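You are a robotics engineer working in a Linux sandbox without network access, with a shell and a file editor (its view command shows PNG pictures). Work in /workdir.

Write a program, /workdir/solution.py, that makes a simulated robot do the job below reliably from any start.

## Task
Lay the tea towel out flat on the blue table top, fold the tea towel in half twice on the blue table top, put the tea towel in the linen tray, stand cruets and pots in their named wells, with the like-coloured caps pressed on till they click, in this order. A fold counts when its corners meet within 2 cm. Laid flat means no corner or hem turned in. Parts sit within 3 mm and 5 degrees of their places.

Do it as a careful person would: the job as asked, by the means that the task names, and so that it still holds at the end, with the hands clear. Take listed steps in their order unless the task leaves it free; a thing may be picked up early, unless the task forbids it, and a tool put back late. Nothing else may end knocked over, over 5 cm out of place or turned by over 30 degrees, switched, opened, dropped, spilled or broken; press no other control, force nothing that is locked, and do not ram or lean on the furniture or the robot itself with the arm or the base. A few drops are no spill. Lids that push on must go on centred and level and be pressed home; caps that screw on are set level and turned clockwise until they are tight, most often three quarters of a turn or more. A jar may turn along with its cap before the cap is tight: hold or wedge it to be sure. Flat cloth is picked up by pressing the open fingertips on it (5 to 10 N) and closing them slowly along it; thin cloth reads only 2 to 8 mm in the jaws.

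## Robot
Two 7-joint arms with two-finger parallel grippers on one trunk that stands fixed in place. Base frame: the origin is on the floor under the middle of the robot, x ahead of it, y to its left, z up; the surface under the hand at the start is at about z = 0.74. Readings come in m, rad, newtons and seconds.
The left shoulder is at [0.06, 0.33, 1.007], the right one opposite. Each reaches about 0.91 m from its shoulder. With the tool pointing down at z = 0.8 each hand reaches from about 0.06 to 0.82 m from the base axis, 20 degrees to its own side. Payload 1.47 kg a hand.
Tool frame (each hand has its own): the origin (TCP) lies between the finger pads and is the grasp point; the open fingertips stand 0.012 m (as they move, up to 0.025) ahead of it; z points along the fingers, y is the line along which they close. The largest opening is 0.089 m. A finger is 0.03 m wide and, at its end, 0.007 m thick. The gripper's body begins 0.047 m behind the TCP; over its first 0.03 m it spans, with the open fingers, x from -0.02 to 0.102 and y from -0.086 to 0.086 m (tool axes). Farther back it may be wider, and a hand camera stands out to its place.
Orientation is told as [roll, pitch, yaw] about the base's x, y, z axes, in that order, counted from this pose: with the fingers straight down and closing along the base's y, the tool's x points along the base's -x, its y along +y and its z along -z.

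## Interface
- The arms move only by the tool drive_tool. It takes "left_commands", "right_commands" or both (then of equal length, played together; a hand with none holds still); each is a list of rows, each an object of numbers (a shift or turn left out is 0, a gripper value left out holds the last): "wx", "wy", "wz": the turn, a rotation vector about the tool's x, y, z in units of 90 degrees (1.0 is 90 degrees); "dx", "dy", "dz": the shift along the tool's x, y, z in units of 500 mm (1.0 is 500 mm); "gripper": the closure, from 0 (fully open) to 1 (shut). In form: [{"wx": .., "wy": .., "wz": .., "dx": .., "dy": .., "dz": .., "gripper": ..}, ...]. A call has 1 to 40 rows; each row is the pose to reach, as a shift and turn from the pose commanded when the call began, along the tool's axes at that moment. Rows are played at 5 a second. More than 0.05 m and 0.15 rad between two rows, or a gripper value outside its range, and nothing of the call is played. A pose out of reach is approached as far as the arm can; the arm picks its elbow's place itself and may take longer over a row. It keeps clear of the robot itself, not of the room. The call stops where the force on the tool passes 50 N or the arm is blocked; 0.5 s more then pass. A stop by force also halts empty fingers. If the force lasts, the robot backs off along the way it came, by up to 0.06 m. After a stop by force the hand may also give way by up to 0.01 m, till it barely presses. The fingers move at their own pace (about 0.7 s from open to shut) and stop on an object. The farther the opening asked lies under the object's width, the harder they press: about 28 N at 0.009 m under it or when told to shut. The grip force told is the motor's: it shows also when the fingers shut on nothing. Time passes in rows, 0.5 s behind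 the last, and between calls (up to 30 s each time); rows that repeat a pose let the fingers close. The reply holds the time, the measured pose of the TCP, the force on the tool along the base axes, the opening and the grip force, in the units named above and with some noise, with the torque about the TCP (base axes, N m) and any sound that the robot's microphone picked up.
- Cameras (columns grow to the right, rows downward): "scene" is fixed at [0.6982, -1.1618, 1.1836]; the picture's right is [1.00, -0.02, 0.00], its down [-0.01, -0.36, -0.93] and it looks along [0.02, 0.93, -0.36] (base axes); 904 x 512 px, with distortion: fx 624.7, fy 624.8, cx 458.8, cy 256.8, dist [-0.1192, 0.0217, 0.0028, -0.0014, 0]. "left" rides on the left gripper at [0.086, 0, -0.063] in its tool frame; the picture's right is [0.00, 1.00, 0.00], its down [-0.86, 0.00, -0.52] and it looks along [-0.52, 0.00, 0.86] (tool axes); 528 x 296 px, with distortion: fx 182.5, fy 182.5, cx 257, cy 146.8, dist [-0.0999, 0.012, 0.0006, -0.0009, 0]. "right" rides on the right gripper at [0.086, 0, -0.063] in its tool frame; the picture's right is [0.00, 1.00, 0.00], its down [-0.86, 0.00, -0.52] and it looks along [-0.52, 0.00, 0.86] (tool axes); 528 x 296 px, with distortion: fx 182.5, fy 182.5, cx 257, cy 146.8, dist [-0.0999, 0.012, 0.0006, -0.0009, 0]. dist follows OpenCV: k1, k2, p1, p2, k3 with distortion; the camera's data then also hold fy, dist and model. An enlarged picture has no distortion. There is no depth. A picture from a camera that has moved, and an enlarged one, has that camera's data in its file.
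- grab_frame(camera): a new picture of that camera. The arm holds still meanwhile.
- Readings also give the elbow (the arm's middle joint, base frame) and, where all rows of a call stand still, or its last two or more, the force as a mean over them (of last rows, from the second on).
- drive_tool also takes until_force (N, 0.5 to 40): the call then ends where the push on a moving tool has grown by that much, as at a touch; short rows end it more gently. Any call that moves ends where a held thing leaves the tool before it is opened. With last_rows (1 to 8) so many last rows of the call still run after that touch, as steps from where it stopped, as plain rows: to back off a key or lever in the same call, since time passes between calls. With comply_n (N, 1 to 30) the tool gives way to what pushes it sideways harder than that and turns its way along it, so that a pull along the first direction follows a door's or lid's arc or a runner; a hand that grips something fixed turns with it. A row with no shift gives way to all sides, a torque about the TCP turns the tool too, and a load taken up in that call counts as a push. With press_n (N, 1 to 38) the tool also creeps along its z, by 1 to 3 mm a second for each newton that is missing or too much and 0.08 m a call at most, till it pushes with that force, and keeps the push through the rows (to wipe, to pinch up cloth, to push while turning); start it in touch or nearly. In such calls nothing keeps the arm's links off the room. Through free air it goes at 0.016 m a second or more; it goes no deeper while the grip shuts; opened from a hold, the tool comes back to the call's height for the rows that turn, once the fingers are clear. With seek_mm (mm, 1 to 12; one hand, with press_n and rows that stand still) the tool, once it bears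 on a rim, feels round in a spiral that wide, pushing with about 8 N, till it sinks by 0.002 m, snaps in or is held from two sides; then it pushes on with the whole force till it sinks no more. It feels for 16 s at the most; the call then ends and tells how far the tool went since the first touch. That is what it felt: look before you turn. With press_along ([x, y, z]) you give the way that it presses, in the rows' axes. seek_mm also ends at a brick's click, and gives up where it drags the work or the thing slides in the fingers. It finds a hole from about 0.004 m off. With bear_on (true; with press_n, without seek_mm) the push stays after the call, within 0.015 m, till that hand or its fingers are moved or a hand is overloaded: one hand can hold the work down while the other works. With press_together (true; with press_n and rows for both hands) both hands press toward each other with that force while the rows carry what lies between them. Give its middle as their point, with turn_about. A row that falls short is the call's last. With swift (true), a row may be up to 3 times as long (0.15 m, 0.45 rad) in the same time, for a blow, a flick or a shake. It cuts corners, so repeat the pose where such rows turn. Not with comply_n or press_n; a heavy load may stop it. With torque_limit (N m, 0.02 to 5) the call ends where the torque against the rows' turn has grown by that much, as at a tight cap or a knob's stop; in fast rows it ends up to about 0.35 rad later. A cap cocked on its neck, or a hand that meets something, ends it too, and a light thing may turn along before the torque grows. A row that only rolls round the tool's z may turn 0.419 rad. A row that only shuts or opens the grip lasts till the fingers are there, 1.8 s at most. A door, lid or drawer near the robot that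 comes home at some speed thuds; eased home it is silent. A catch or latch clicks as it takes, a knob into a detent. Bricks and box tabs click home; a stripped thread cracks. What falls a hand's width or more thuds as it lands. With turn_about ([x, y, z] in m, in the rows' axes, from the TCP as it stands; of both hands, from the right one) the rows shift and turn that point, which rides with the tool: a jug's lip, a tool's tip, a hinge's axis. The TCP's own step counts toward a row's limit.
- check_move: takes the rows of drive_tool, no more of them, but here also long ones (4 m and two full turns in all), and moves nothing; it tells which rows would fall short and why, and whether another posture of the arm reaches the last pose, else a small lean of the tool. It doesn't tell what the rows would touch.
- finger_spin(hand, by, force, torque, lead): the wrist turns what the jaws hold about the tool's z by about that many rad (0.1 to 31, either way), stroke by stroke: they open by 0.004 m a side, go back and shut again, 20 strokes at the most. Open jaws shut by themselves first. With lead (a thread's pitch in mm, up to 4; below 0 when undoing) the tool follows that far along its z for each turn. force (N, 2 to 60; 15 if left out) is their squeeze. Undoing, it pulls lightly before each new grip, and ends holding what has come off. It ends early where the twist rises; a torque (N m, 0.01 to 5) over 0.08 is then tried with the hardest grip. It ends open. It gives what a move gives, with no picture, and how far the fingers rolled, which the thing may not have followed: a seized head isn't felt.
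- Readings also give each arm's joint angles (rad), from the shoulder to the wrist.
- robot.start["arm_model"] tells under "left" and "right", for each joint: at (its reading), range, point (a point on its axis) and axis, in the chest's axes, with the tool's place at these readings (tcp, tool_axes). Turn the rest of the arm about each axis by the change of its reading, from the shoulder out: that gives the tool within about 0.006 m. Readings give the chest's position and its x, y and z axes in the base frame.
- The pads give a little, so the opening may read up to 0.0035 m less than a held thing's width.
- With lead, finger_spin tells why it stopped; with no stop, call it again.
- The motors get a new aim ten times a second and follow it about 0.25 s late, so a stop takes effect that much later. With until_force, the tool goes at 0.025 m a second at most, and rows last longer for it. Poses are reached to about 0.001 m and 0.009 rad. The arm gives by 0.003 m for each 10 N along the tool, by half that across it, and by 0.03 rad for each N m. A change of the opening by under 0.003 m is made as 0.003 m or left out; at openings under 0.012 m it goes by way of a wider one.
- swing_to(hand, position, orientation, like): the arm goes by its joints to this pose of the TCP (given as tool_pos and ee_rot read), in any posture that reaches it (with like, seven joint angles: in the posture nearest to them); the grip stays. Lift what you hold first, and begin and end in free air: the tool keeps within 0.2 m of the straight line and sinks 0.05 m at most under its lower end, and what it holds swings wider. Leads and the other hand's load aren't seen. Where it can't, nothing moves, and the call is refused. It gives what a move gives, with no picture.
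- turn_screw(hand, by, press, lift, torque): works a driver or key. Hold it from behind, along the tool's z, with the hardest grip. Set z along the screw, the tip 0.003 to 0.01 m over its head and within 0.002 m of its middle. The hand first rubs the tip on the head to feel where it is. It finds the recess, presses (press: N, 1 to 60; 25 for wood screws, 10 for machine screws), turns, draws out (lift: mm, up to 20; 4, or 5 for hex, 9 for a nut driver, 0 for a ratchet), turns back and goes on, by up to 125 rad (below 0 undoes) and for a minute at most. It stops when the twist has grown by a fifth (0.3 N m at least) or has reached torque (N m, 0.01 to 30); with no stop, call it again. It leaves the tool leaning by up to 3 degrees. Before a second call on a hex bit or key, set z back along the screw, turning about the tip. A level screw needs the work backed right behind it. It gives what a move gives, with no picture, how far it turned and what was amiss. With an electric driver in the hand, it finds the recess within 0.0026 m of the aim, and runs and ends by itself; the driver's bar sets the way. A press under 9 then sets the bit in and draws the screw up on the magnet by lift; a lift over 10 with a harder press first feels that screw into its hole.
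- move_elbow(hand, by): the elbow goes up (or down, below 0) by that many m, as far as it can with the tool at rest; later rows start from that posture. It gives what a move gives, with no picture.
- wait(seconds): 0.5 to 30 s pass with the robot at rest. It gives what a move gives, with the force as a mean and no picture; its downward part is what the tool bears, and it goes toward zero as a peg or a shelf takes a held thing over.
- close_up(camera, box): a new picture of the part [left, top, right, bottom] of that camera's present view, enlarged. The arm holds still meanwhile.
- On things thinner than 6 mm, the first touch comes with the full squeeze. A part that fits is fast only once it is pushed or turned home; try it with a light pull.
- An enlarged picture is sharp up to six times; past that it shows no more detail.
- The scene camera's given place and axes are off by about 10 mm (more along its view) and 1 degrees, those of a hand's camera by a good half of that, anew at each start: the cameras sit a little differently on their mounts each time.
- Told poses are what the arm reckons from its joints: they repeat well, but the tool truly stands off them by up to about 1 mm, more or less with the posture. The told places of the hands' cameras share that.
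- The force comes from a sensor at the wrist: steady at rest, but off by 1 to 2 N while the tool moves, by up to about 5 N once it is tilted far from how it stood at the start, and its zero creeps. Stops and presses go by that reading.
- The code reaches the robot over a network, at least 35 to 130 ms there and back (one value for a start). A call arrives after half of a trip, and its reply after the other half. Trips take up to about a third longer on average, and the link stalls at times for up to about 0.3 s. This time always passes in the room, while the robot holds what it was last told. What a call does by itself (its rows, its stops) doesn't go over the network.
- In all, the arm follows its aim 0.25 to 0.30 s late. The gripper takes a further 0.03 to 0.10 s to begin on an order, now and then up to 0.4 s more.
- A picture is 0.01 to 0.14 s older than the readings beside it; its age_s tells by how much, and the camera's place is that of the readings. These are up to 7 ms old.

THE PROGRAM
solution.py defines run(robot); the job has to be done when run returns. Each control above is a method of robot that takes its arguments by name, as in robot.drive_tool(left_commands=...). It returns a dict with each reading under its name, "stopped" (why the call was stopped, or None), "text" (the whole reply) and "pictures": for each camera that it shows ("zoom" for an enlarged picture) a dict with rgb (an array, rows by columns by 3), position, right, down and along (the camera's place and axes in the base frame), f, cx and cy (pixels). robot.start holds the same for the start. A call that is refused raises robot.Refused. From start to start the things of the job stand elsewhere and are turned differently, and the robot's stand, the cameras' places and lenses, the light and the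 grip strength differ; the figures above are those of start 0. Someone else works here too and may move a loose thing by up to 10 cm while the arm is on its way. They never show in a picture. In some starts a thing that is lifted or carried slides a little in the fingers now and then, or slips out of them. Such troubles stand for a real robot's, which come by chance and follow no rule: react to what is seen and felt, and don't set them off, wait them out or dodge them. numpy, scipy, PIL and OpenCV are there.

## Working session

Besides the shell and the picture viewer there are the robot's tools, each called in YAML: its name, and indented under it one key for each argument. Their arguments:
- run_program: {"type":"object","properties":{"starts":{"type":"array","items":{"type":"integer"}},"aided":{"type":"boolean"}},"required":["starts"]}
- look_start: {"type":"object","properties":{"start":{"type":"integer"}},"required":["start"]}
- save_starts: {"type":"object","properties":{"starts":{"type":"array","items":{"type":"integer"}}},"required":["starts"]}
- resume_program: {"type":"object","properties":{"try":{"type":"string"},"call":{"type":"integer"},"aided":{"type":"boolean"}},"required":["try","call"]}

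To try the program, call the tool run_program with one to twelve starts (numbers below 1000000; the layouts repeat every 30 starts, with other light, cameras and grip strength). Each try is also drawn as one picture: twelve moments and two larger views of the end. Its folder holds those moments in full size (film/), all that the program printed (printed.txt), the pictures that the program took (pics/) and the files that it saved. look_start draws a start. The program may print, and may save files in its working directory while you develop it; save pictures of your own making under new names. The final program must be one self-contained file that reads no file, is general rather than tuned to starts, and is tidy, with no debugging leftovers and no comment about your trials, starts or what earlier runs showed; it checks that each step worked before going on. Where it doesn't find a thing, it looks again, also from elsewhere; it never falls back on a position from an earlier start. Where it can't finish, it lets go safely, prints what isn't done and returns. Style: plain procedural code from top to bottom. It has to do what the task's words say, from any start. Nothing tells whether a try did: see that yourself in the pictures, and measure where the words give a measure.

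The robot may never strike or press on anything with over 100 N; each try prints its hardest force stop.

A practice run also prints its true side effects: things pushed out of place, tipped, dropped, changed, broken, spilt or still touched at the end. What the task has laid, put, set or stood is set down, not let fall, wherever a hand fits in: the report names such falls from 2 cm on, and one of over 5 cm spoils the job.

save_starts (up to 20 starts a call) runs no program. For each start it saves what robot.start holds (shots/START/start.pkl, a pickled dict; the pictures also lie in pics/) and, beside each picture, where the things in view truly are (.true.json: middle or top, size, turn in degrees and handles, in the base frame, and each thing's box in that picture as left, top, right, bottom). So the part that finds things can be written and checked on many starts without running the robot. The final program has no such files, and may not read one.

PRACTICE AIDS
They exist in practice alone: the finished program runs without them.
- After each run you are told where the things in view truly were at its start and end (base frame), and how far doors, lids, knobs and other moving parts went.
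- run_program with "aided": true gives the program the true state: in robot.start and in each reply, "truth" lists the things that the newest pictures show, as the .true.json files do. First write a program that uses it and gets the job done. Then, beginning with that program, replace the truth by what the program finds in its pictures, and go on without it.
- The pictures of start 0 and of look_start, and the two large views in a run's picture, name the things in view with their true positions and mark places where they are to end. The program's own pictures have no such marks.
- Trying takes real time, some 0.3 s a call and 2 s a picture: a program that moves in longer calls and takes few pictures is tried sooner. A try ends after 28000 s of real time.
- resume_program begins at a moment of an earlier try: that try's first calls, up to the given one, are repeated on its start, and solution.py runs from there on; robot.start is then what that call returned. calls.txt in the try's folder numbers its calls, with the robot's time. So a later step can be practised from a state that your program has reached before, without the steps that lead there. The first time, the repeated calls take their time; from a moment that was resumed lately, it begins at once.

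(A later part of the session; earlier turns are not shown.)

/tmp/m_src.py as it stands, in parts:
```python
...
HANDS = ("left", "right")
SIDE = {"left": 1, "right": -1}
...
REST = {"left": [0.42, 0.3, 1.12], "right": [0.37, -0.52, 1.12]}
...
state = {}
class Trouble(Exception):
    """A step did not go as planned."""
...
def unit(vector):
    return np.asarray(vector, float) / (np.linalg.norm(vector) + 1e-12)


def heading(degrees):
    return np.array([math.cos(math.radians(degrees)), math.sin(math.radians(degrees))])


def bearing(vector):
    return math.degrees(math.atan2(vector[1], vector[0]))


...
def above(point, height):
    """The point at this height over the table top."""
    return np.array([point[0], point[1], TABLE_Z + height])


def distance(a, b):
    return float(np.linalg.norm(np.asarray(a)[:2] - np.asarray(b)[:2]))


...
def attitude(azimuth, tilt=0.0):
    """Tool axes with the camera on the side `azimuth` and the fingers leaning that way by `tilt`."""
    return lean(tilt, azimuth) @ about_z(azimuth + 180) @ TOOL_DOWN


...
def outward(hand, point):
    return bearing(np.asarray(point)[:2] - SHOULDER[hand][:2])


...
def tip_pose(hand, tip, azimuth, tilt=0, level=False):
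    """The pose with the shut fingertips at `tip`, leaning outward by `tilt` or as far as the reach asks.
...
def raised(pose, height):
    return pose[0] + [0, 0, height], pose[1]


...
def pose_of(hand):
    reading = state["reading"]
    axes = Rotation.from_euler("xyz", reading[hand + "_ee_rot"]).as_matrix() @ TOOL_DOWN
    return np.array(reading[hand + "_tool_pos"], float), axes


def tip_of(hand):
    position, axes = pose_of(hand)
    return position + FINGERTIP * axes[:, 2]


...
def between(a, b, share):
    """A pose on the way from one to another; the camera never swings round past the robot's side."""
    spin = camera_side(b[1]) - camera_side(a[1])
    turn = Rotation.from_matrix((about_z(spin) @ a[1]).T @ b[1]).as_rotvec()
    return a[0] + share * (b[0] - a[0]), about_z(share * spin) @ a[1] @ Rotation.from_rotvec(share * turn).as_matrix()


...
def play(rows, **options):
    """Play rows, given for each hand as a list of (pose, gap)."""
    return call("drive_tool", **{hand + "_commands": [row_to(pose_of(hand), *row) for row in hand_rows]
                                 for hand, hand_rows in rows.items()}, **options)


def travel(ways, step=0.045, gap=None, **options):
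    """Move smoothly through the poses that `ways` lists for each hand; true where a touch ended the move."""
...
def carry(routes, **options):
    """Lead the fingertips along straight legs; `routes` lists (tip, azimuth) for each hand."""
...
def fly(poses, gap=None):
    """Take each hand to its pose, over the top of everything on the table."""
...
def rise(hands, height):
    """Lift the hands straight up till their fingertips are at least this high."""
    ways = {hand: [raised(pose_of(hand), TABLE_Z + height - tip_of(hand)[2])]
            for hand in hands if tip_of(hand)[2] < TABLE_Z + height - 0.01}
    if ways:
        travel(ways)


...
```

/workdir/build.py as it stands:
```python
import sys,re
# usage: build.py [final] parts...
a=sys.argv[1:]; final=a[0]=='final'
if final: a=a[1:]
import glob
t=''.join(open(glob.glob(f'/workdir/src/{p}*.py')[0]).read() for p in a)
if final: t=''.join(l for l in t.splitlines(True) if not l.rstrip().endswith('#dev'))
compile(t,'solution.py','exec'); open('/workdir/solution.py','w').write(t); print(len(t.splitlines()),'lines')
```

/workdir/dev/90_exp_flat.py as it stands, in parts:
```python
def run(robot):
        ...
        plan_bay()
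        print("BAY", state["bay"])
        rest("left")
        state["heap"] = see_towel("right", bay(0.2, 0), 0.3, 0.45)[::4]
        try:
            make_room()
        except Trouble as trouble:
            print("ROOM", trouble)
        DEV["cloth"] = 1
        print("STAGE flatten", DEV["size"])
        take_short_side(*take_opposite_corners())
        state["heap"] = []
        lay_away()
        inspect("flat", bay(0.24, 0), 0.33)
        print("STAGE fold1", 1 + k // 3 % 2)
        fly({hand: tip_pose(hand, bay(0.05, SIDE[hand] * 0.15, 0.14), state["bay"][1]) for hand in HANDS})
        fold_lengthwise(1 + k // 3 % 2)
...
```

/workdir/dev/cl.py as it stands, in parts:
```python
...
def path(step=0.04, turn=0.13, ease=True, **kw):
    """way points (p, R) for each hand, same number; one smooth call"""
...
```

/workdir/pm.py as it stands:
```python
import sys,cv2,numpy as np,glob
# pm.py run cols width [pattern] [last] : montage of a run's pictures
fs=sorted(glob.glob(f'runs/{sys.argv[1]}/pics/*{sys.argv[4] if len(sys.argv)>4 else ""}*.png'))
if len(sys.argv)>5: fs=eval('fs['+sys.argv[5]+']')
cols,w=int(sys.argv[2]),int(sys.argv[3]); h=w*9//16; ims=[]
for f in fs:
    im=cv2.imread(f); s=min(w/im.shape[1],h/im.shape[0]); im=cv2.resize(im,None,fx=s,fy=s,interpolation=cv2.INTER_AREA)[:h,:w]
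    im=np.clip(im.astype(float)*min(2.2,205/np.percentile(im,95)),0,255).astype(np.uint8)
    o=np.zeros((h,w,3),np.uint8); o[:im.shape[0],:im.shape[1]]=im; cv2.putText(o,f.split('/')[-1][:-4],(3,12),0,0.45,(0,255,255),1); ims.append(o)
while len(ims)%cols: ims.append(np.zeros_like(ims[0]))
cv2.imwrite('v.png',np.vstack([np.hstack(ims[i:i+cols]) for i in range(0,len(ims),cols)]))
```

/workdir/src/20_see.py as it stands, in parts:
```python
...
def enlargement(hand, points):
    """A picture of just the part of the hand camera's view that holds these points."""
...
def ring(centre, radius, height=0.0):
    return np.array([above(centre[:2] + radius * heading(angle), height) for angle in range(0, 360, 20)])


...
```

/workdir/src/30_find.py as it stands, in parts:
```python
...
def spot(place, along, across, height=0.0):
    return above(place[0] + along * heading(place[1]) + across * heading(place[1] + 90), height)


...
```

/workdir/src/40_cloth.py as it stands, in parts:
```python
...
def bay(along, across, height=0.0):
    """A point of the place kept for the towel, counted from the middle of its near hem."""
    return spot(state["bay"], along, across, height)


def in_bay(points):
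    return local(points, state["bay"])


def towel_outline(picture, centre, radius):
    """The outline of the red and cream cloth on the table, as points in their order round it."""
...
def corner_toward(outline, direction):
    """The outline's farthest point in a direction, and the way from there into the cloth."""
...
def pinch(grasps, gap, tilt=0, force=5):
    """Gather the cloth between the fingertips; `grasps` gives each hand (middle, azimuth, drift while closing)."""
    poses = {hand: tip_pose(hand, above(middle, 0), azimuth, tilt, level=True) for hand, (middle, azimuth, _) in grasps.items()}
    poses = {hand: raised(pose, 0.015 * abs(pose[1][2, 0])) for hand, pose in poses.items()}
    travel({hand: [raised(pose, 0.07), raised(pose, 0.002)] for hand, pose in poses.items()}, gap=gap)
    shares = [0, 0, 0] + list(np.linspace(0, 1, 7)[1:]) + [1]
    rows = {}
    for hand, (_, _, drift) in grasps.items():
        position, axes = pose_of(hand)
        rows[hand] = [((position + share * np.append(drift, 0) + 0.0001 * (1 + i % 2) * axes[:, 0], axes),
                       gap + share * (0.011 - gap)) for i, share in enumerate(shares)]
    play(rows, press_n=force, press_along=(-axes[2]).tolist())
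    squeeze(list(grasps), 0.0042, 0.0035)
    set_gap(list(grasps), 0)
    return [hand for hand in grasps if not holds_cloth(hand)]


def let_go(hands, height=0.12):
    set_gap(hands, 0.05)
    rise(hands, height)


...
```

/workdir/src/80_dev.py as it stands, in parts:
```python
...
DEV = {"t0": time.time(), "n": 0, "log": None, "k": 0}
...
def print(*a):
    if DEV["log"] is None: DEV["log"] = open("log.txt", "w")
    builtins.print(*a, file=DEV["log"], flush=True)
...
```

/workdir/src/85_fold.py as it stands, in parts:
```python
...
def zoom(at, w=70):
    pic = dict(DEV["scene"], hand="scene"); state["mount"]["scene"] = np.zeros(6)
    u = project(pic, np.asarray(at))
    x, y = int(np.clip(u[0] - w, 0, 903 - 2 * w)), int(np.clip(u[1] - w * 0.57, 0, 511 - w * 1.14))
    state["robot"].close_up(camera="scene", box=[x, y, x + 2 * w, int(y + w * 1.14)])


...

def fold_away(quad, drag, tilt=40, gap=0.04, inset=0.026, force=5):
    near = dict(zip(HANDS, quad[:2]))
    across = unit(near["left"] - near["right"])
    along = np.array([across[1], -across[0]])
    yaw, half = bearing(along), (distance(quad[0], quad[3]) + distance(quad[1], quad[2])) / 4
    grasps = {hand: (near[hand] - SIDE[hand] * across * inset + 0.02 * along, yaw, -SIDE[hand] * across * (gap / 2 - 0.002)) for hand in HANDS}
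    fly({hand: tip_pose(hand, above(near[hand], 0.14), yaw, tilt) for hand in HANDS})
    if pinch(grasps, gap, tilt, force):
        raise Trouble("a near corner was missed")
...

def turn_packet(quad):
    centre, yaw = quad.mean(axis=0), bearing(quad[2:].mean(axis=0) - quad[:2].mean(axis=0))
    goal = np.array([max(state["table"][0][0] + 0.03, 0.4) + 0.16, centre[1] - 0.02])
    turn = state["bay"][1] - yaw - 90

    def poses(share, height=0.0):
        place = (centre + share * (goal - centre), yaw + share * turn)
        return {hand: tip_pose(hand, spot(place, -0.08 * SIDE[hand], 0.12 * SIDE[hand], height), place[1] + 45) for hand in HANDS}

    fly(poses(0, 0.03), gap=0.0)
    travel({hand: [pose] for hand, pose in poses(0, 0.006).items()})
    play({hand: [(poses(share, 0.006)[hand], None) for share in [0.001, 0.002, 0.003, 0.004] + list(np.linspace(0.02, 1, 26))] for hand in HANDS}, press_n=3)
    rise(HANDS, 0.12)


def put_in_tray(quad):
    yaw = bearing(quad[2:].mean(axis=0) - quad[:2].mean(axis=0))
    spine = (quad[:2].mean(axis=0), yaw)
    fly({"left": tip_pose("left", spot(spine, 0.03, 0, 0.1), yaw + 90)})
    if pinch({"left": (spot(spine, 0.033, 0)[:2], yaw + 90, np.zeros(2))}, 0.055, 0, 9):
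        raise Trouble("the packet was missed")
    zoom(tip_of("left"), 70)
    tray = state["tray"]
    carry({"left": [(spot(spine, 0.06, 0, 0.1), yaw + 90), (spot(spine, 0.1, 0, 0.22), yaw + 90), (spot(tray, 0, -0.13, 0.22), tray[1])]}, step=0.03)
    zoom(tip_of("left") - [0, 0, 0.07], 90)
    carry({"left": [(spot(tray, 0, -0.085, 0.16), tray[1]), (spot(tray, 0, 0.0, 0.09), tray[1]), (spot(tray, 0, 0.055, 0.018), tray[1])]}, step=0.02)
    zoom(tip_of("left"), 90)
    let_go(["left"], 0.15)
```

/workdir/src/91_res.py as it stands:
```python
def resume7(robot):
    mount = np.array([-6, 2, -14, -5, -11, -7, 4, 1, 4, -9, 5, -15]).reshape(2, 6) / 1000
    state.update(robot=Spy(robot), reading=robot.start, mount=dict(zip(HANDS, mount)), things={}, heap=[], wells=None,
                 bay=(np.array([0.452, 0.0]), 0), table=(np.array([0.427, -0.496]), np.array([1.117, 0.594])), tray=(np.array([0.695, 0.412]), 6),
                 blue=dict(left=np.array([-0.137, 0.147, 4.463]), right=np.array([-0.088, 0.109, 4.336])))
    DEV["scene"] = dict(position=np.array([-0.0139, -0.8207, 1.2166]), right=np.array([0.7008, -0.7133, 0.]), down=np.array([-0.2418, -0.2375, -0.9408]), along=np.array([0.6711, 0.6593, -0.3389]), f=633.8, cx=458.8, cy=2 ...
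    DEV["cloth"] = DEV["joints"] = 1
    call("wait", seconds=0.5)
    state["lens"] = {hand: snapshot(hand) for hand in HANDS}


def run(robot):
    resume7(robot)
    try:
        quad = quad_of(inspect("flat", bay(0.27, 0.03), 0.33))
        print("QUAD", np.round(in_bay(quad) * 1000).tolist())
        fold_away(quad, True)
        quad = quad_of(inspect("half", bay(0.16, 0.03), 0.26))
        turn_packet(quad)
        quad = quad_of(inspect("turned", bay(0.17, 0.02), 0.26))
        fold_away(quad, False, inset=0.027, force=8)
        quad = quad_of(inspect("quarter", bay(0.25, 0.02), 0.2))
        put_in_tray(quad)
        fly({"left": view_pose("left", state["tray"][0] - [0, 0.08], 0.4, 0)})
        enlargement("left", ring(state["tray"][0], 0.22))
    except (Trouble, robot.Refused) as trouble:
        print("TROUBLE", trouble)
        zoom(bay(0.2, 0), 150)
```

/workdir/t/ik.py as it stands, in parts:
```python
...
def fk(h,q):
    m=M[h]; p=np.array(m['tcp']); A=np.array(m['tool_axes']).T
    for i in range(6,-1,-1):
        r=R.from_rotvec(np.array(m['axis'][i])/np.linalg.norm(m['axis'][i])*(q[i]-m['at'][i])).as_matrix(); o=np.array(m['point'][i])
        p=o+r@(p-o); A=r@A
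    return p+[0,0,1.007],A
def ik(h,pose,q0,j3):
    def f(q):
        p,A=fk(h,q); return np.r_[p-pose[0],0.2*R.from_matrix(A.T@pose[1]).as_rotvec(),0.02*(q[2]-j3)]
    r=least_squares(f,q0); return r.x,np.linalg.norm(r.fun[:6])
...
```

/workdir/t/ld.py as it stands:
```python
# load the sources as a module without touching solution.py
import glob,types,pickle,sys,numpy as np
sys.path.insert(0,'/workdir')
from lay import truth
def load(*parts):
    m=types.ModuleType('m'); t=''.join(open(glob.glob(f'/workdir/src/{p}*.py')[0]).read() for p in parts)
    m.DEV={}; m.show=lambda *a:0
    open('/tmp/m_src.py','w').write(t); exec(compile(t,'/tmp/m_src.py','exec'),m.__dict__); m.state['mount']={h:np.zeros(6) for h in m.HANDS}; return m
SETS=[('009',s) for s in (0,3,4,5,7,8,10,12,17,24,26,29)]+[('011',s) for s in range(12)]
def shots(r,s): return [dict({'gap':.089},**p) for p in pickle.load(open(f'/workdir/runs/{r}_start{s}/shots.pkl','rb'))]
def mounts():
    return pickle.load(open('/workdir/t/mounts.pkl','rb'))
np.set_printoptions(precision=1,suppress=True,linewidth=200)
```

```bash
cd /workdir; grep -o '^[0-9]* [a-z_<]* t[0-9/]*\|R\[[^]]*\]\|L\[[^]]*\]\|E\[[^]]*\]\|J\[[^]]*\]\|STOP.*' runs/029_start7/log.txt | tr '\n' ' ' | sed 's/ \([0-9]* [a-z_<]* t\)/\n\1/g' | head -40; echo; python3 - <<'E'
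import pickle,numpy as np
np.set_printoptions(precision=3,suppress=True)
M=pickle.load(open('/workdir/shots/7/start.pkl','rb'))['arm_model']
import sys; sys.path.insert(0,'/workdir/t')
from ik import *
for h in ('left','right'):
    m=M[h]
    # zero config
    q=np.zeros(7); P=np.array(m['point']); A=np.array(m['axis'])
    for i in range(6,-1,-1):
        r=R.from_rotvec(A[i]*(q[i]-m['at'][i])).as_matrix(); o=P[i].copy()
        for j in range(i+1,7):
            P[j]=o+r@(P[j]-o); A[j]=r@A[j]
    print(h); print(np.c_[P,A]); print(fk(h,q))
E
```

```text
4 fly<inspect t309/9 L[612,12,1108] E[190,203,1243] J[50,28,-19,63,-11,81,107]
6 fly<fold_away t312/17 L[475,193,899] E[78,354,1303] J[40,-9,-35,146,-116,-6,122] R[479,-126,899] E[80,-324,1304] J[42,-6,-10,158,24,-12,6]
7 pinch<fold_away t314/22 L[494,159,770] E[171,253,1272] J[42,17,-20,137,-132,15,156] R[495,-92,770] E[212,-204,1230] J[36,32,14,137,64,-39,-23]
8 pinch<fold_away t317/35 L[495,143,770] E[171,247,1270] J[44,18,-20,136,-126,15,151] R[496,-74,770] E[211,-194,1225] J[39,33,13,133,68,-39,-26]
9 squeeze<pinch t319/43 L[494,142,771] E[170,247,1271] J[44,18,-20,136,-126,15,151] R[496,-74,772] E[209,-195,1226] J[39,33,13,133,69,-38,-26]
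10 set_gap<pinch t320/48 L[494,142,771] E[170,247,1271] J[44,18,-20,136,-126,15,151] R[495,-74,771] E[210,-194,1226] J[39,33,13,133,69,-38,-26]
12 fold_away t324/74 L[463,142,968] E[48,403,1295] J[60,-22,-30,145,-46,36,64] R[466,-75,968] E[145,-264,1285] J[28,11,21,107,144,-47,-112]
16 fold_away t327/97 L[642,150,843] E[215,213,1233] J[45,32,-30,103,19,40,6] R[623,-66,856] E[318,-195,1070] J[23,69,28,29,145,-73,-142] 
left
[[ 0.06   0.33   0.     0.     0.    -1.   ]
 [ 0.06   0.33   0.    -0.     1.     0.   ]
 [ 0.06   0.33   0.293  0.    -0.    -1.   ]
 [ 0.112  0.33   0.293 -0.     1.    -0.   ]
 [ 0.035  0.33   0.635  0.    -0.    -1.   ]
 [ 0.035  0.33   0.635 -0.     1.    -0.   ]
 [-0.041  0.33   0.732  0.    -0.    -1.   ]]
(array([-0.041,  0.33 ,  1.889]), array([[-1.,  0., -0.],
       [-0., -1.,  0.],
       [-0.,  0.,  1.]]))
right
[[ 0.06  -0.33   0.     0.     0.     1.   ]
 [ 0.06  -0.33   0.     0.     1.     0.   ]
 [ 0.06  -0.33   0.293 -0.     0.     1.   ]
 [ 0.113 -0.33   0.293  0.     1.     0.   ]
 [ 0.035 -0.33   0.636 -0.     0.     1.   ]
 [ 0.035 -0.33   0.636  0.     1.     0.   ]
 [-0.041 -0.33   0.732 -0.    -0.     1.   ]]
(array([-0.041, -0.33 ,  1.889]), array([[-1., -0., -0.],
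       [ 0., -1., -0.],
       [-0., -0.,  1.]]))
```

```bash
cd /workdir; cat > t/dls.py <<'E'
import sys; sys.path.insert(0,'/workdir/t')
from ik import *
from ld import load
m=load('10')
def fkj(h,q):
    mm=M[h]; P=np.array(mm['point'],float); A=np.array(mm['axis'],float); p=np.array(mm['tcp']); T=np.array(mm['tool_axes']).T
    for i in range(6,-1,-1):
        r=R.from_rotvec(A[i]*(q[i]-mm['at'][i])).as_matrix(); o=P[i].copy()
        P[i+1:]=o+(P[i+1:]-o)@r.T; A[i+1:]=A[i+1:]@r.T; p=o+r@(p-o); T=r@T
    return p+[0,0,1.007],T,np.vstack([np.cross(A,p-P).T,A.T])
def go(h,q,poses,W=np.ones(7),n=12,pull=0.0,q0=np.radians([0,-17,0,110,0,75,0])):
    q=np.array(q,float); lo=1e9
    for goal in poses:
        a=fkj(h,q)[:2]
        for s in np.linspace(0,1,n+1)[1:]:
            t=m.between(a,goal,s)
            for it in range(3):
                p,T,J=fkj(h,q); e=np.r_[t[0]-p,R.from_matrix(t[1]@T.T).as_rotvec()]
                Jw=J/W; Ji=Jw.T@np.linalg.inv(Jw@Jw.T+1e-5*np.eye(6))
                dq=Ji@e/W
                dq+=pull*(np.eye(7)-np.linalg.pinv(J)@J)@(q0-q)
                q+=dq*min(1,0.3/np.abs(dq).max())
    return q
D=lambda q:np.round(np.degrees(q)).astype(int).tolist()
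if __name__=='__main__':
  for W,pull in ((np.ones(7),0),(np.ones(7),0.01),(np.array([2,2,2,2,1,1,1.]),0)):
    print(W,pull)
    ax=m.attitude(0,40)
    q=ik('right',(np.array(m.REST['right']),m.attitude(0,5)),np.array([0,-.3,0,1.9,0,1.3,0]),0)[0]; print(D(q))
    q=go('right',q,[(np.array([.479,-.126,.899]),ax)],W,pull=pull); print(D(q),'[42,-6,-10,158,24,-12,6]')
    q=go('right',np.radians([42,-6,-10,158,24,-12,6]),[(np.array([.495,-.092,.84]),ax),(np.array([.495,-.092,.77]),ax)],W,pull=pull); print(D(q),'[36,32,14,137,64,-39,-23]')
    q=go('right',np.radians([39,33,13,133,69,-38,-26]),[(np.array([.46,-.074,.86]),ax),(np.array([.40,-.074,.97]),m.attitude(0,30)),(np.array([.466,-.075,.968]),m.attitude(0,30))],W,pull=pull); print(D(q),'[28,11,21,107,144,-47,-112]')
    q=go('left',np.radians([50,28,-19,63,-11,81,107]),[(np.array([.475,.193,.899]),ax)],W,pull=pull); print(D(q),'[40,-9,-35,146,-116,-6,122]')
    q=go('left',np.radians([40,-9,-35,146,-116,-6,122]),[(np.array([.494,.159,.84]),ax),(np.array([.494,.159,.77]),ax)],W,pull=pull); print(D(q),'[42,17,-20,137,-132,15,156]')
E
python3 t/dls.py
```

```text
[1. 1. 1. 1. 1. 1. 1.] 0
[-33, -25, 0, 117, 3, 84, -33]
[-44, -26, 81, 154, 21, -1, 23] [42,-6,-10,158,24,-12,6]
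[31, 33, 20, 135, 66, -42, -26] [36,32,14,137,64,-39,-23]
[27, 12, 22, 107, 143, -47, -110] [28,11,21,107,144,-47,-112]
[39, -14, -25, 152, -88, 14, 96] [40,-9,-35,146,-116,-6,122]
[44, 17, -21, 137, -134, 14, 157] [42,17,-20,137,-132,15,156]
[1. 1. 1. 1. 1. 1. 1.] 0.01
[-33, -25, 0, 117, 3, 84, -33]
[-43, -26, 78, 155, 10, -1, 31] [42,-6,-10,158,24,-12,6]
[38, 32, 13, 136, 65, -39, -23] [36,32,14,137,64,-39,-23]
[20, 12, 31, 107, 140, -48, -108] [28,11,21,107,144,-47,-112]
[28, -13, -15, 152, -87, 12, 95] [40,-9,-35,146,-116,-6,122]
[24, 16, -2, 138, -130, 18, 149] [42,17,-20,137,-132,15,156]
[2. 2. 2. 2. 1. 1. 1.] 0
[-33, -25, 0, 117, 3, 84, -33]
[-41, -22, 69, 154, -25, -1, 58] [42,-6,-10,158,24,-12,6]
[44, 31, 6, 137, 64, -36, -19] [36,32,14,137,64,-39,-23]
[33, 11, 15, 106, 145, -47, -112] [28,11,21,107,144,-47,-112]
[42, -14, -27, 152, -88, 15, 96] [40,-9,-35,146,-116,-6,122]
[47, 18, -24, 136, -135, 13, 159] [42,17,-20,137,-132,15,156]
```

```bash
cd /workdir; cat > t/dls2.py <<'E'
from dls import *
q0=ik('right',(np.array(m.REST['right']),m.attitude(0,5)),np.array([0,-.3,0,1.9,0,1.3,0]),0)[0]
def P(x,y,h,psi,t):
    ax=m.attitude(psi,t); return (m.above((x,y),h)-0.025*ax[:,2],ax)
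for tilt in (40,30):
 for x in (0.34,0.42,0.50):
  for y in (-0.30,-0.22,-0.14,-0.06):
    rad=m.outward('right',(x,y)); out=[]
    for psi in (-15,0,15,rad,rad+25):
        q=go('right',q0,[P(x,y,0.2,psi,0)],n=10)
        q1=go('right',q,[P(x,y,0.06,psi,tilt),P(x,y,0,psi,tilt)],n=8)
        q2=go('right',q1,[P(x,y,0.06,psi,tilt),P(x,y,0.2,psi,0),P(0.62,y,0.04,0,0)],n=8)
        out.append('%4d/%3d>%4d/%3d'%(*np.degrees(q1[4:6]),*np.degrees(q2[4:6])))
    print(tilt,x,y,round(rad),' | '.join(out),flush=True)
E
cd t; time python3 dls2.py
```

```text
40 0.34 -0.3 6    8/-48> -32/ 51 |   11/-80> -33/ 51 |    3/-74>  -5/ 45 |   -7/-83> 129/-78 |   23/-42> -22/ 48
40 0.34 -0.22 21   37/-22> -34/ 53 |   12/-47> -36/ 53 |    7/-72> 132/-81 |  -11/-78> 129/-82 |   28/-43> -21/ 48
40 0.34 -0.14 34   55/  0> -39/ 57 |   36/-27> -38/ 56 |   42/-68> -36/ 55 |  -14/-68> 126/-84 |  131/ 27> -18/ 50
40 0.34 -0.06 44   48/ 14>  38/ 60 |   46/ -9> -38/ 60 |   25/-31> -37/ 59 |  151/ 29> -32/ 58 |  131/ 23> -20/ 54
40 0.42 -0.3 5    4/-44> -24/ 48 |    4/-59> -32/ 50 |   14/-57> -19/ 47 |  -13/-62> -31/ 50 |  130/ 27> -11/ 45
40 0.42 -0.22 17   11/-26> -25/ 49 |    3/-46> -30/ 51 |   -8/-57> -32/ 52 |  -16/-60> -29/ 51 |  130/ 26> -12/ 47
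40 0.42 -0.14 28   12/-10> -31/ 54 |    8/-29> -28/ 53 |   -3/-46> -25/ 52 |  -20/-55> -24/ 51 |  130/ 23> -15/ 49
40 0.42 -0.06 37    0/  1> -37/ 60 |    0/-15> -32/ 58 |   -1/-32> -29/ 56 |   -7/-46>   7/ 52 |  129/ 18> -18/ 54
40 0.5 -0.3 4  -20/-38> -12/ 45 |   23/-50> -14/ 46 |  154/ 18> -10/ 45 |   -9/-47>  -8/ 45 |  128/ 22>  -9/ 45
40 0.5 -0.22 14  -49/-33> -20/ 48 |  -17/-41> -15/ 47 |  159/ 18> -19/ 48 |    0/-45>   0/ 46 |  128/ 20> -12/ 47
40 0.5 -0.14 23 -106/ 43> -30/ 53 | -123/ 34> -27/ 52 | -140/ 26> -23/ 51 |    9/-42> -11/ 49 |  128/ 15> -16/ 50
40 0.5 -0.06 32  -95/ 45> -33/ 58 | -111/ 34> -28/ 56 | -130/ 24> -23/ 55 |  -33/-44> -21/ 54 |   50/-31> -13/ 53
30 0.34 -0.3 6   15/-31> -26/ 49 |    8/-44> -35/ 52 |    8/-43> -19/ 47 |  -10/-46> -35/ 52 |   31/-29> -21/ 47
30 0.34 -0.22 21   36/-14> -34/ 52 |   57/-52> 106/-88 |    6/-41> 232/-82 |  -16/-43> 129/-82 |  126/ 12> -19/ 48
30 0.34 -0.14 34   51/  1> -39/ 57 |   35/-16> -37/ 56 |   56/-47> -36/ 56 |  -17/-38> -28/ 53 |  122/ 13> -19/ 50
30 0.34 -0.06 44   47/ 15>  38/ 60 |   43/ -3> -38/ 60 |   25/-18> -37/ 60 |  -17/-31> -21/ 54 |  118/ 10> -21/ 54
30 0.42 -0.3 5    0/-26> -22/ 47 |    7/-33> -28/ 49 |   28/-34> -18/ 47 |  -14/-34> -28/ 49 |  119/ 14> -10/ 45
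30 0.42 -0.22 17    5/-15> -25/ 49 |    0/-26> -28/ 50 |   -6/-32> -28/ 50 |  -19/-33> -27/ 50 |  118/ 12> -13/ 47
30 0.42 -0.14 28    5/ -4> -31/ 53 |    1/-16> -27/ 52 |   -7/-26> -32/ 54 |   -9/-29> -13/ 49 |  115/ 10> -16/ 50
30 0.42 -0.06 37   -5/  5> -37/ 59 |   -9/ -6> -32/ 58 |  -14/-17> -27/ 56 |   28/-26> -17/ 53 |  111/  3> -20/ 54
30 0.5 -0.3 4 -112/ 25> -18/ 47 |  -26/-26> -19/ 47 |  136/  4> -13/ 46 |   15/-25> -10/ 45 |  109/  9> -10/ 45
30 0.5 -0.22 14 -102/ 26> -25/ 49 | -115/ 19> -22/ 49 |   19/-24> -18/ 48 |   18/-24> -11/ 46 |  108/  6> -13/ 47
30 0.5 -0.14 23  -91/ 30> -30/ 53 | -103/ 20> -26/ 52 | -119/  8> -21/ 51 |  -41/-25> -29/ 53 |  105/ -2> -16/ 50
30 0.5 -0.06 32  -82/ 36> -33/ 58 |  -91/ 25> -29/ 57 | -103/ 13> -25/ 55 |  -52/-21> -28/ 56 |   22/ -9> -15/ 53
real	0m17.966s
user	0m18.013s
sys	0m0.116s
```

```bash
cd /workdir; grep -h 'FAR\|QUAD\|LOOK' runs/027_start7/log.txt runs/029_start7/log.txt; grep -o '^[0-9]* [a-z_<]* t[0-9/]*\|R\[[^]]*\]\|L\[[^]]*\]\|C\[.*\|STOP.*' runs/029_start7/log.txt | tr '\n' ' ' | sed 's/ \([0-9]* [a-z_<]* t\)/\n\1/g' | tail -4
python3 - <<'E'
import re
s=open('/workdir/src/85_fold.py').read()
a=s.index('def fold_away'); b=s.index('def turn_packet')
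s=s[:a]+'''def fold_away(quad, gap=0.04, inset=0.026, force=5):
    near = dict(zip(HANDS, quad[:2]))
    across = unit(near["left"] - near["right"])
    along = np.array([across[1], -across[0]])
    yaw, half = bearing(along), (distance(quad[0], quad[3]) + distance(quad[1], quad[2])) / 4
    grasps = {hand: (near[hand] - SIDE[hand] * across * inset + 0.02 * along, yaw, -SIDE[hand] * across * (gap / 2 - 0.002)) for hand in HANDS}
    fly({hand: tip_pose(hand, above(grasps[hand][0], 0.2), yaw) for hand in HANDS})
    if pinch(grasps, gap, 40, force):
        raise Trouble("a near corner was missed")
    zoom(tip_of("right"), 40)
    span = distance(tip_of("left"), tip_of("right"))
    hem = (quad[:2].mean(axis=0), yaw)
    crease = min(half, max(state["table"][0][0] + 0.04, 0.6 - half) - hem[0][0])
    travel({hand: [raised(pose_of(hand), 0.06)] + [tip_pose(hand, spot(hem, a, SIDE[hand] * span / 2, h), yaw)
                                                    for a, h in ((0.02, half - 0.03), (crease - half / 3, half - 0.02), (crease + 0.01, half - 0.03))] for hand in HANDS}, step=0.03)
    zoom(tip_of("right"), 60)
    travel({hand: [tip_pose(hand, tip_of(hand), yaw, 20, True)] for hand in HANDS})
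    far = {}
    for hand in HANDS:
        guess = spot(hem, crease + half, SIDE[hand] * distance(*quad[:2]) / 2)
        picture = enlargement(hand, ring(guess, 0.1))
        far[hand] = corner_toward(towel_outline(picture, guess, 0.09), heading(yaw + 45 * SIDE[hand]))[0]
    print("FAR", [np.round(in_bay(far[hand]) * 1000) for hand in HANDS], in_bay(guess))
    across = unit(far["left"] - far["right"])
    along = np.array([across[1], -across[0]])
    middle = (far["left"] + far["right"]) / 2
    travel({hand: [tip_pose(hand, above(middle + SIDE[hand] * across * span / 2 - back * along, h), bearing(along), t, True) for back, h, t in ((0.1, 0.095, 5), (0.036, 0.04, -10))] for hand in HANDS}, step=0.025)
    zoom(tip_of("right"), 45)
    play({hand: [((pose_of(hand)[0] + share * np.append(SIDE[hand] * across * 0.012, 0.005), pose_of(hand)[1]), 0.06) for share in (0.01, 0.3, 0.7, 1)] for hand in HANDS})
    zoom(tip_of("right"), 45)
    rise(HANDS, 0.15)


'''+s[b:]
open('/workdir/src/85_fold.py','w').write(s)
s=open('/workdir/src/91_res.py').read()
s=s.replace('fold_away(quad, True)','fold_away(quad)').replace('fold_away(quad, False, ','fold_away(quad, ')
open('/workdir/src/91_res.py','w').write(s)
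s=open('/workdir/src/40_cloth.py').read()
s=s.replace('raised(pose, 0.07), raised(pose, 0.002)','raised(pose, 0.06), raised(pose, 0.002)')
open('/workdir/src/40_cloth.py','w').write(s)
E
python3 build.py 10 20 30 35 40 50 80 85 91
```

```text
LOOK half [[249, -97], [278, 185], [284, 197], [257, -112]] 0.5
LOOK quarter [[255, 216], [275, 165], [282, 184], [163, 92]] 0.26
LOOK flat [[42, -126], [40, 189], [507, 192], [489, -117]] 0.98
QUAD [[37.0, 186.0], [41.0, -119.0], [512.0, -114.0], [510.0, 199.0]]
FAR [array([278., 195.]), array([ 274., -113.])]
9 squeeze<pinch t319/43 L[494,142,771] R[496,-74,772] C[[40,-91,1],[41,159,1],[507,192,10],[489,-117,15]] o0.94
10 set_gap<pinch t320/48 L[494,142,771] R[495,-74,771] C[[41,-89,1],[42,159,1],[506,192,10],[489,-117,15]] o0.94
12 fold_away t324/74 L[463,142,968] R[466,-75,968] C[[6,-85,187],[4,150,186],[276,192,10],[259,-116,15]] o0.57
16 fold_away t327/97 L[642,150,843] R[623,-66,856] C[[152,-76,79],[170,159,65],[276,192,10],[259,-116,15]] o0.50 1466 lines
```

resume_program:
  try: "023_start7"
  call: 182
  aided: true

```text
start 7: the program ran to its end; ended at 421 s after 68 calls; force stops 0; side effects: none; picture: runs/030_start7/film.png
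truly, at the start (base frame, m): tea towel middle [0.634, 0.037, 0.758], its own corners [[0.765, 0.062, 0.741], [0.675, 0.086, 0.741], [0.514, -0.063, 0.777], [0.531, -0.071, 0.758]], 22% lying open; blue table top top [0.78, 0.05, 0.74], turned 90.0 degrees; linen tray top [0.695, 0.412, 0.745], turned -174.0 degrees; wooden cruet stand middle [0.734, -0.323, 0.752], turned -91.0 degrees; oil cruet middle [0.601, -0.362, 0.791], turned 176.0 degrees; vinegar cruet middle [0.496, -0.307, 0.791], turned 77.0 degrees; salt pot middle [0.538, -0.413, 0.77], turned -29.0 degrees; pepper pot middle [0.613, -0.167, 0.77], turned -3.0 degrees; green cruet cap middle [0.635, -0.446, 0.75], turned 177.0 degrees; purple cruet cap middle [0.73, -0.172, 0.75], turned 51.0 degrees; red thumb nut middle [0.57, -0.59, 0.748], turned 90.0 degrees; red thumb nut middle [0.66, -0.59, 0.748], turned 90.0 degrees; silver trough middle [0.55, -0.653, 0.748], turned -90.0 degrees
truly, at the end (base frame, m): tea towel middle [0.698, 0.426, 0.756], its own corners [[0.694, 0.408, 0.761], [0.679, 0.361, 0.75], [0.634, 0.373, 0.746], [0.623, 0.358, 0.748]], 21% lying open; blue table top top [0.78, 0.05, 0.74], turned 90.0 degrees; linen tray top [0.695, 0.412, 0.745], turned -174.0 degrees; wooden cruet stand middle [0.734, -0.323, 0.752], turned -91.0 degrees; oil cruet middle [0.601, -0.362, 0.791], turned 176.0 degrees; vinegar cruet middle [0.486, -0.325, 0.791], turned 78.0 degrees; salt pot middle [0.538, -0.413, 0.77], turned -29.0 degrees; pepper pot middle [0.577, -0.246, 0.77], turned -2.0 degrees; green cruet cap middle [0.635, -0.446, 0.75], turned 177.0 degrees; purple cruet cap middle [0.475, -0.225, 0.75], turned 25.0 degrees; linen tray middle [0.695, 0.412, 0.765], turned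 -174.0 degrees; red thumb nut middle [0.57, -0.59, 0.748], turned 90.0 degrees; silver trough middle [0.55, -0.653, 0.748], turned -90.0 degrees
```

```bash
cd /workdir; cat lgc.sh; ./lgc.sh 030_start7 200; python3 pm.py 030_start7 5 380 zoom 0:30; ls runs/030_start7/pics | wc -l
```

```text
#!/bin/bash
# compact log
grep -v '^[0-9]* \(look\|fly\|rise\|rest\)' runs/$1/log.txt | sed -E 's/<[a-z_]+//; s/ t[0-9]+\/[0-9]+//; s/STOP stopped in row [0-9]+ \((.)[a-z]+ hand\): the force on the tool changed by as much as was asked[^C]*/TOUCH\1 /' | cut -c1-${2:-200}
1 resume7 C[[42,-126,2],[40,189,3],[507,192,10],[489,-117,15]] o0.98
LOOK flat [[42, -126], [40, 189], [507, 192], [489, -117]] 0.98
QUAD [[36.0, 186.0], [41.0, -119.0], [512.0, -113.0], [509.0, 200.0]]
7 pinch L[492,160,771] F[0,0,0] g39.6/0 E[176,273,1275] J[29,16,-7,138,-130,17,151] R[497,-93,771] F[1,-1,0] g39.6/0 E[193,-267,1266] J[23,19,7,134,-116,22,139] C[[42,-126,1],[40,189,3],[507,192,10],[
8 pinch L[494,142,770] F[0,1,4] g10.0/0 E[179,266,1272] J[30,17,-6,137,-125,18,148] R[497,-75,771] F[2,-2,4] g10.4/0 E[196,-261,1263] J[24,21,8,132,-112,23,137] C[[43,-92,1],[40,158,1],[507,192,10],[4
9 squeeze L[493,142,772] F[0,0,0] g4.0/0 E[177,267,1274] J[31,16,-6,137,-124,18,146] R[495,-75,772] F[1,-1,0] g3.2/0 E[194,-262,1264] J[24,20,8,132,-111,23,136] C[[42,-90,4],[39,165,1],[507,192,10],[4
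10 set_gap L[493,142,772] F[0,0,0] g1.2/28 E[177,267,1274] J[31,16,-6,137,-124,18,146] R[495,-75,772] F[1,-2,1] g2.0/28 E[194,-262,1264] J[24,20,8,132,-111,23,136] C[[42,-90,4],[40,166,1],[507,192,10]
12 fold_away L[475,143,970] F[0,0,0] g1.2/28 E[96,316,1302] J[33,-3,-8,120,-1,63,26] R[480,-75,971] F[0,0,0] g2.0/28 E[125,-297,1296] J[15,4,17,112,-1,65,32] C[[0,-86,199],[9,171,206],[283,185,10],[26
14 fold_away L[466,143,969] F[0,0,0] g1.2/28 E[39,352,1303] J[35,-16,-7,139,-17,40,40] R[470,-74,969] F[1,-1,0] g2.0/28 E[62,-312,1304] J[16,-8,19,131,-13,41,43] C[[3,-85,190],[4,167,201],[283,185,10]
FAR [array([262., 188.]), array([ 255., -120.])] [ 0.253 -0.116]
17 fold_away L[681,144,804] F[0,-1,0] g1.2/29 E[314,246,1138] J[19,54,-6,62,8,73,11] R[675,-74,806] F[0,0,0] g2.0/28 E[317,-253,1137] J[14,54,14,63,-10,68,28] C[[192,-80,34],[223,168,54],[283,185,10],
19 fold_away L[682,156,810] F[0,-1,0] g60.4/0 E[313,251,1142] J[19,53,-7,63,8,74,10] R[675,-87,811] F[0,0,0] g60.4/0 E[315,-260,1144] J[12,53,14,64,-10,68,27] C[[190,-99,5],[160,183,7],[283,185,10],[2
LOOK half [[190, -99], [160, 183], [283, 185], [267, -123]] 0.53
27 turn_packet L[531,152,771] F[0,0,0] g0.0/20 E[204,240,1252] J[37,25,-17,121,12,36,59] R[695,-84,770] F[0,0,0] g0.0/22 E[314,-235,1129] J[20,56,2,66,-2,58,-24] C[[190,-99,5],[160,183,7],[283,185,10]
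28 turn_packet L[734,95,767] F[-1,0,3] g0.0/20 E[325,243,1110] J[18,60,3,61,-3,54,-25] R[498,-67,766] F[1,-1,2] g0.0/21 E[193,-214,1247] J[45,27,-14,119,11,36,69] C[[32,-14,4],[317,15,7],[320,-107,10]
LOOK turned [[30, -17], [317, 15], [320, -107], [10, -94]] 0.52
36 pinch L[457,103,771] F[0,0,0] g40.0/0 E[159,253,1277] J[41,15,-8,140,-111,22,143] R[466,-83,771] F[1,-1,0] g40.0/0 E[185,-277,1272] J[17,17,17,138,-115,26,139] C[[30,-17,4],[317,15,7],[320,-107,10]
37 pinch L[459,83,770] F[0,0,8] g11.2/1 E[162,245,1273] J[43,17,-7,138,-108,23,142] R[467,-65,771] F[1,-4,8] g10.0/0 E[190,-270,1268] J[18,19,18,136,-113,28,138] C[[28,-18,4],[312,21,7],[319,-104,10],
38 squeeze L[458,84,771] F[0,0,3] g7.2/10 E[161,246,1274] J[43,16,-7,138,-107,23,141] R[465,-65,770] F[2,-1,3] g3.6/3 E[189,-270,1269] J[18,19,18,136,-112,28,137] C[[29,-13,4],[310,20,7],[315,-105,9],
39 set_gap L[458,84,771] F[0,0,3] g7.2/11 E[161,246,1274] J[43,16,-7,138,-107,23,141] R[465,-65,770] F[2,-1,3] g3.6/3 E[189,-270,1269] J[18,19,18,136,-112,28,137] C[[29,-13,4],[310,20,7],[315,-105,9],
41 fold_away L[474,86,891] F[0,0,0] g4.8/5 E[135,283,1291] J[34,7,-3,122,1,51,32] R[480,-64,892] F[0,0,0] g3.2/3 E[160,-294,1285] J[7,11,26,117,-6,53,34] C[[18,15,54],[196,24,7],[205,-98,9],[16,-65,14
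43 fold_away L[464,85,890] F[0,0,0] g4.8/4 E[95,307,1302] J[36,-2,-2,138,-25,29,57] R[471,-64,889] F[1,-1,0] g3.2/3 E[107,-299,1299] J[10,1,25,136,-23,28,52] C[[27,15,60],[196,24,7],[205,-98,9],[11,-6
FAR [array([194., 149.]), array([207., -96.])] [ 0.177 -0.102]
46 fold_away L[617,100,805] F[0,-1,0] g4.8/5 E[280,239,1185] J[23,43,-3,81,6,65,21] R[625,-50,805] F[0,0,0] g3.2/3 E[310,-258,1151] J[12,52,22,69,-14,71,29] C[[144,25,12],[195,23,5],[205,-98,9],[160,-
48 fold_away L[616,111,810] F[0,0,0] g60.0/0 E[277,243,1192] J[23,41,-3,82,6,65,20] R[626,-62,810] F[0,0,0] g59.6/0 E[308,-265,1157] J[10,50,22,71,-14,71,28] C[[145,28,15],[195,23,7],[205,-98,9],[170,
LOOK quarter [[145, 28], [195, 23], [205, -98], [219, -41]] 0.26
56 pinch L[538,16,768] F[-1,0,3] g55.2/0 E[222,195,1218] J[42,35,-10,104,8,42,121] C[[140,32,4],[196,23,7],[205,-98,8],[216,-39,6]] o0.26
57 pinch L[539,16,770] F[0,0,10] g13.6/12 E[221,196,1218] J[42,35,-10,104,8,42,121] C[[132,30,7],[189,23,6],[200,-98,8],[201,-36,24]] o0.23
58 squeeze L[539,16,771] F[0,0,6] g11.6/25 E[221,196,1219] J[42,35,-10,104,8,42,121] C[[132,29,9],[189,22,6],[200,-98,8],[204,-35,15]] o0.23
59 set_gap L[539,16,771] F[0,0,6] g11.6/26 E[221,196,1219] J[42,35,-10,104,8,42,121] C[[132,29,9],[189,22,6],[200,-98,8],[204,-35,15]] o0.23
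61 put_in_tray L[708,283,981] F[0,0,0] g10.8/23 E[280,310,1207] J[6,38,-3,62,2,80,9] C[[255,255,170],[247,262,113],[195,310,76],[188,261,117]] o0.11
63 put_in_tray L[689,466,784] F[0,-1,0] g10.8/24 E[303,373,1173] J[-9,46,-4,81,4,53,-9] C[[239,416,25],[228,363,14],[182,373,6],[174,360,11]] o0.20
65 set_gap L[689,466,783] F[0,0,0] g50.0/0 E[303,373,1173] J[-9,46,-5,81,4,53,-9] C[[243,405,16],[227,360,10],[182,373,6],[171,358,8]] o0.21
44
```

View /workdir/v.png

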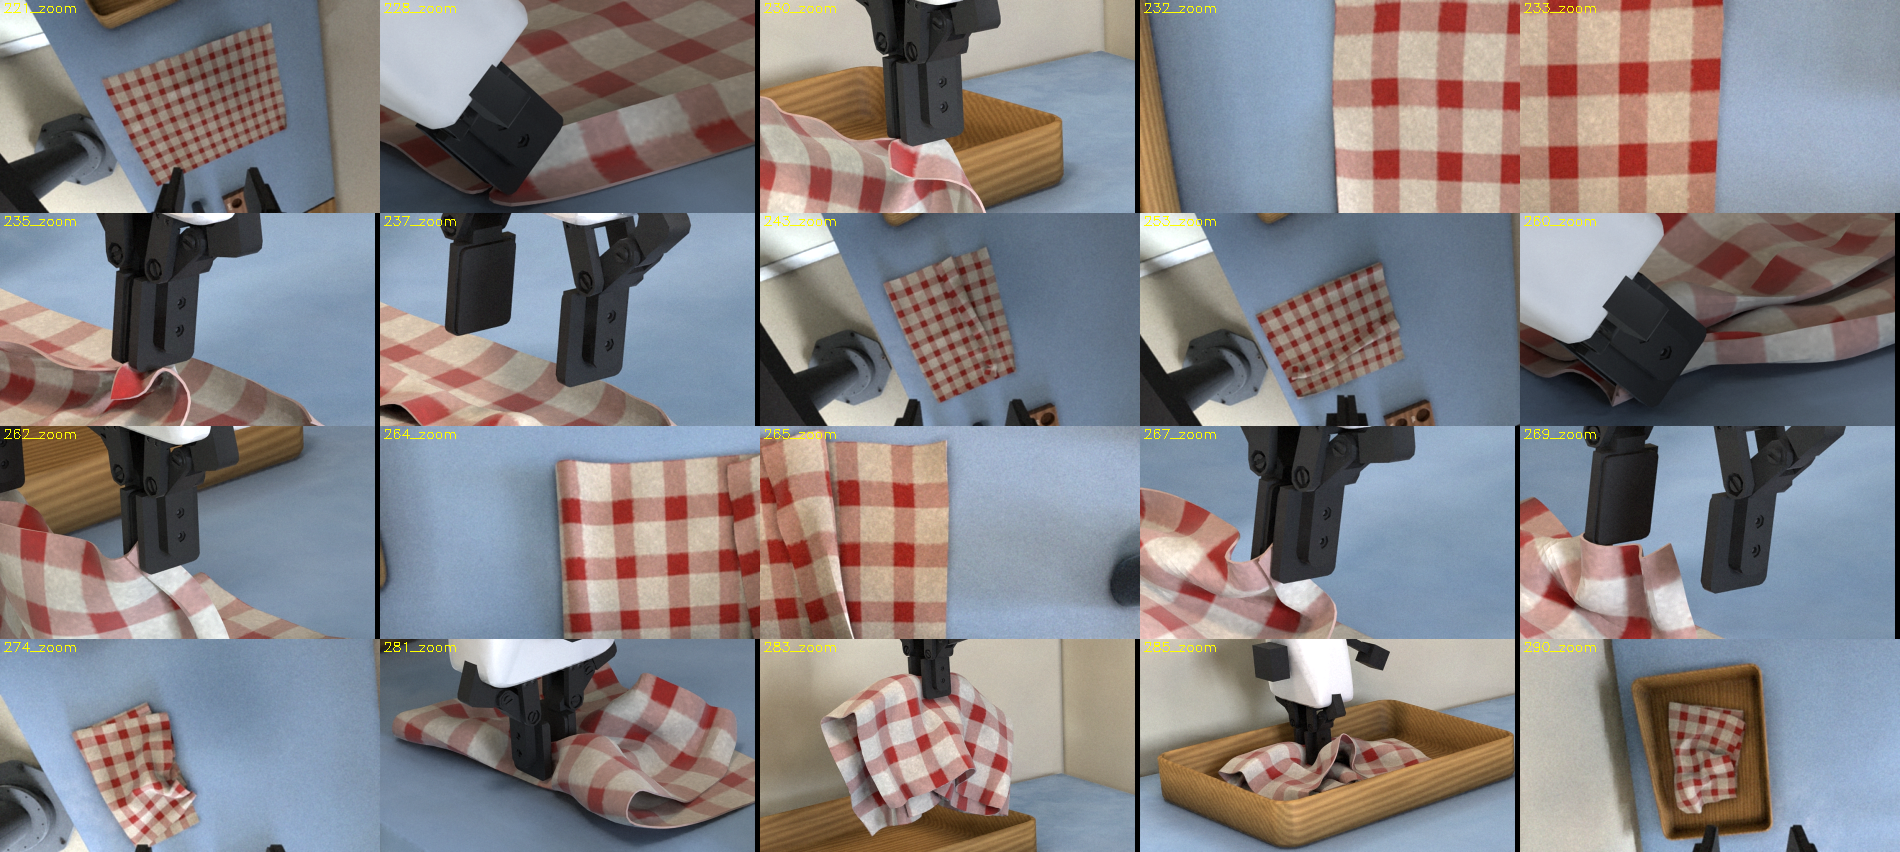

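```bash
cd /workdir; cp src/85_fold.py dev/85_fold_hem.py
python3 - <<'E'
s=open('/workdir/src/85_fold.py').read()
a=s.index('def fold_away'); b=s.index('def turn_packet')
s=s[:a]+'''def fold(quad, gap=0.05, inset=0.045, force=5):
    ends = {"left": (quad[0] + quad[3]) / 2, "right": (quad[1] + quad[2]) / 2}
    across = unit(ends["left"] - ends["right"])
    yaw, half = bearing(across) - 90, (distance(quad[0], quad[3]) + distance(quad[1], quad[2])) / 4
    grasps = {hand: (ends[hand] - SIDE[hand] * across * inset, yaw + 90 * SIDE[hand], np.zeros(2)) for hand in HANDS}
    fly({hand: tip_pose(hand, above(grasps[hand][0], 0.1), grasps[hand][1]) for hand in HANDS}, gap=gap)
    if pinch(grasps, gap, 0, force):
        raise Trouble("the middle was missed")
    zoom(tip_of("right"), 60)
    span = distance(tip_of("left"), tip_of("right"))
    travel({hand: [raised(pose_of(hand), half + 0.03)] for hand in HANDS}, step=0.03)
    zoom(tip_of("right") - [0, 0, half / 2], 130)
    yaw = state["bay"][1]
    carry({hand: [(bay(a, SIDE[hand] * span / 2, h), yaw + 90 * SIDE[hand]) for a, h in ((-0.04, half + 0.02), (0.09, half - 0.07), (half + 0.06, 0.012))] for hand in HANDS}, step=0.025)
    zoom(tip_of("right") - [0.08, 0, 0], 90)
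    play({hand: [((pose_of(hand)[0] + share * np.append(heading(yaw) * 0.035, 0), pose_of(hand)[1]), 0.04) for share in (0.01, 0.3, 0.6, 0.8, 1)] for hand in HANDS})
    zoom(tip_of("right") - [0.08, 0, 0], 90)
    rise(HANDS, 0.15)


'''+s[b:]
a=s.index('def put_in_tray')
s=s[:a]+'''def put_in_tray(quad):
    yaw = bearing(quad[2:].mean(axis=0) - quad[:2].mean(axis=0))
    spine = (quad[2:].mean(axis=0), yaw)
    fly({"left": tip_pose("left", spot(spine, -0.03, 0, 0.1), yaw - 90)})
    if pinch({"left": (spot(spine, -0.03, 0)[:2], yaw - 90, np.zeros(2))}, 0.05, 0, 9):
        raise Trouble("the packet was missed")
    zoom(tip_of("left"), 70)
    tray = state["tray"]
    carry({"left": [(spot(spine, -0.06, 0, 0.1), yaw - 90), (spot(spine, -0.1, 0, 0.22), yaw - 90), (spot(tray, 0, -0.13, 0.22), tray[1])]}, step=0.03)
    zoom(tip_of("left") - [0, 0, 0.07], 90)
    carry({"left": [(spot(tray, 0, -0.085, 0.16), tray[1]), (spot(tray, 0, 0.0, 0.09), tray[1]), (spot(tray, 0, 0.06, 0.018), tray[1])]}, step=0.02)
    zoom(tip_of("left"), 90)
    let_go(["left"], 0.15)
'''
open('/workdir/src/85_fold.py','w').write(s)
s=open('/workdir/src/91_res.py').read()
s=s.replace('fold_away(quad)','fold(quad)').replace('fold_away(quad, inset=0.027, force=8)','fold(quad, force=8)').replace('DEV["cloth"] = DEV["joints"] = 1','DEV["cloth"] = 1').replace('bay(0.25, 0.02), 0.2)','bay(0.15, 0.0), 0.2)')
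open('/workdir/src/91_res.py','w').write(s)
E
python3 build.py 10 20 30 35 40 50 80 85 91
```

```text
1453 lines
```

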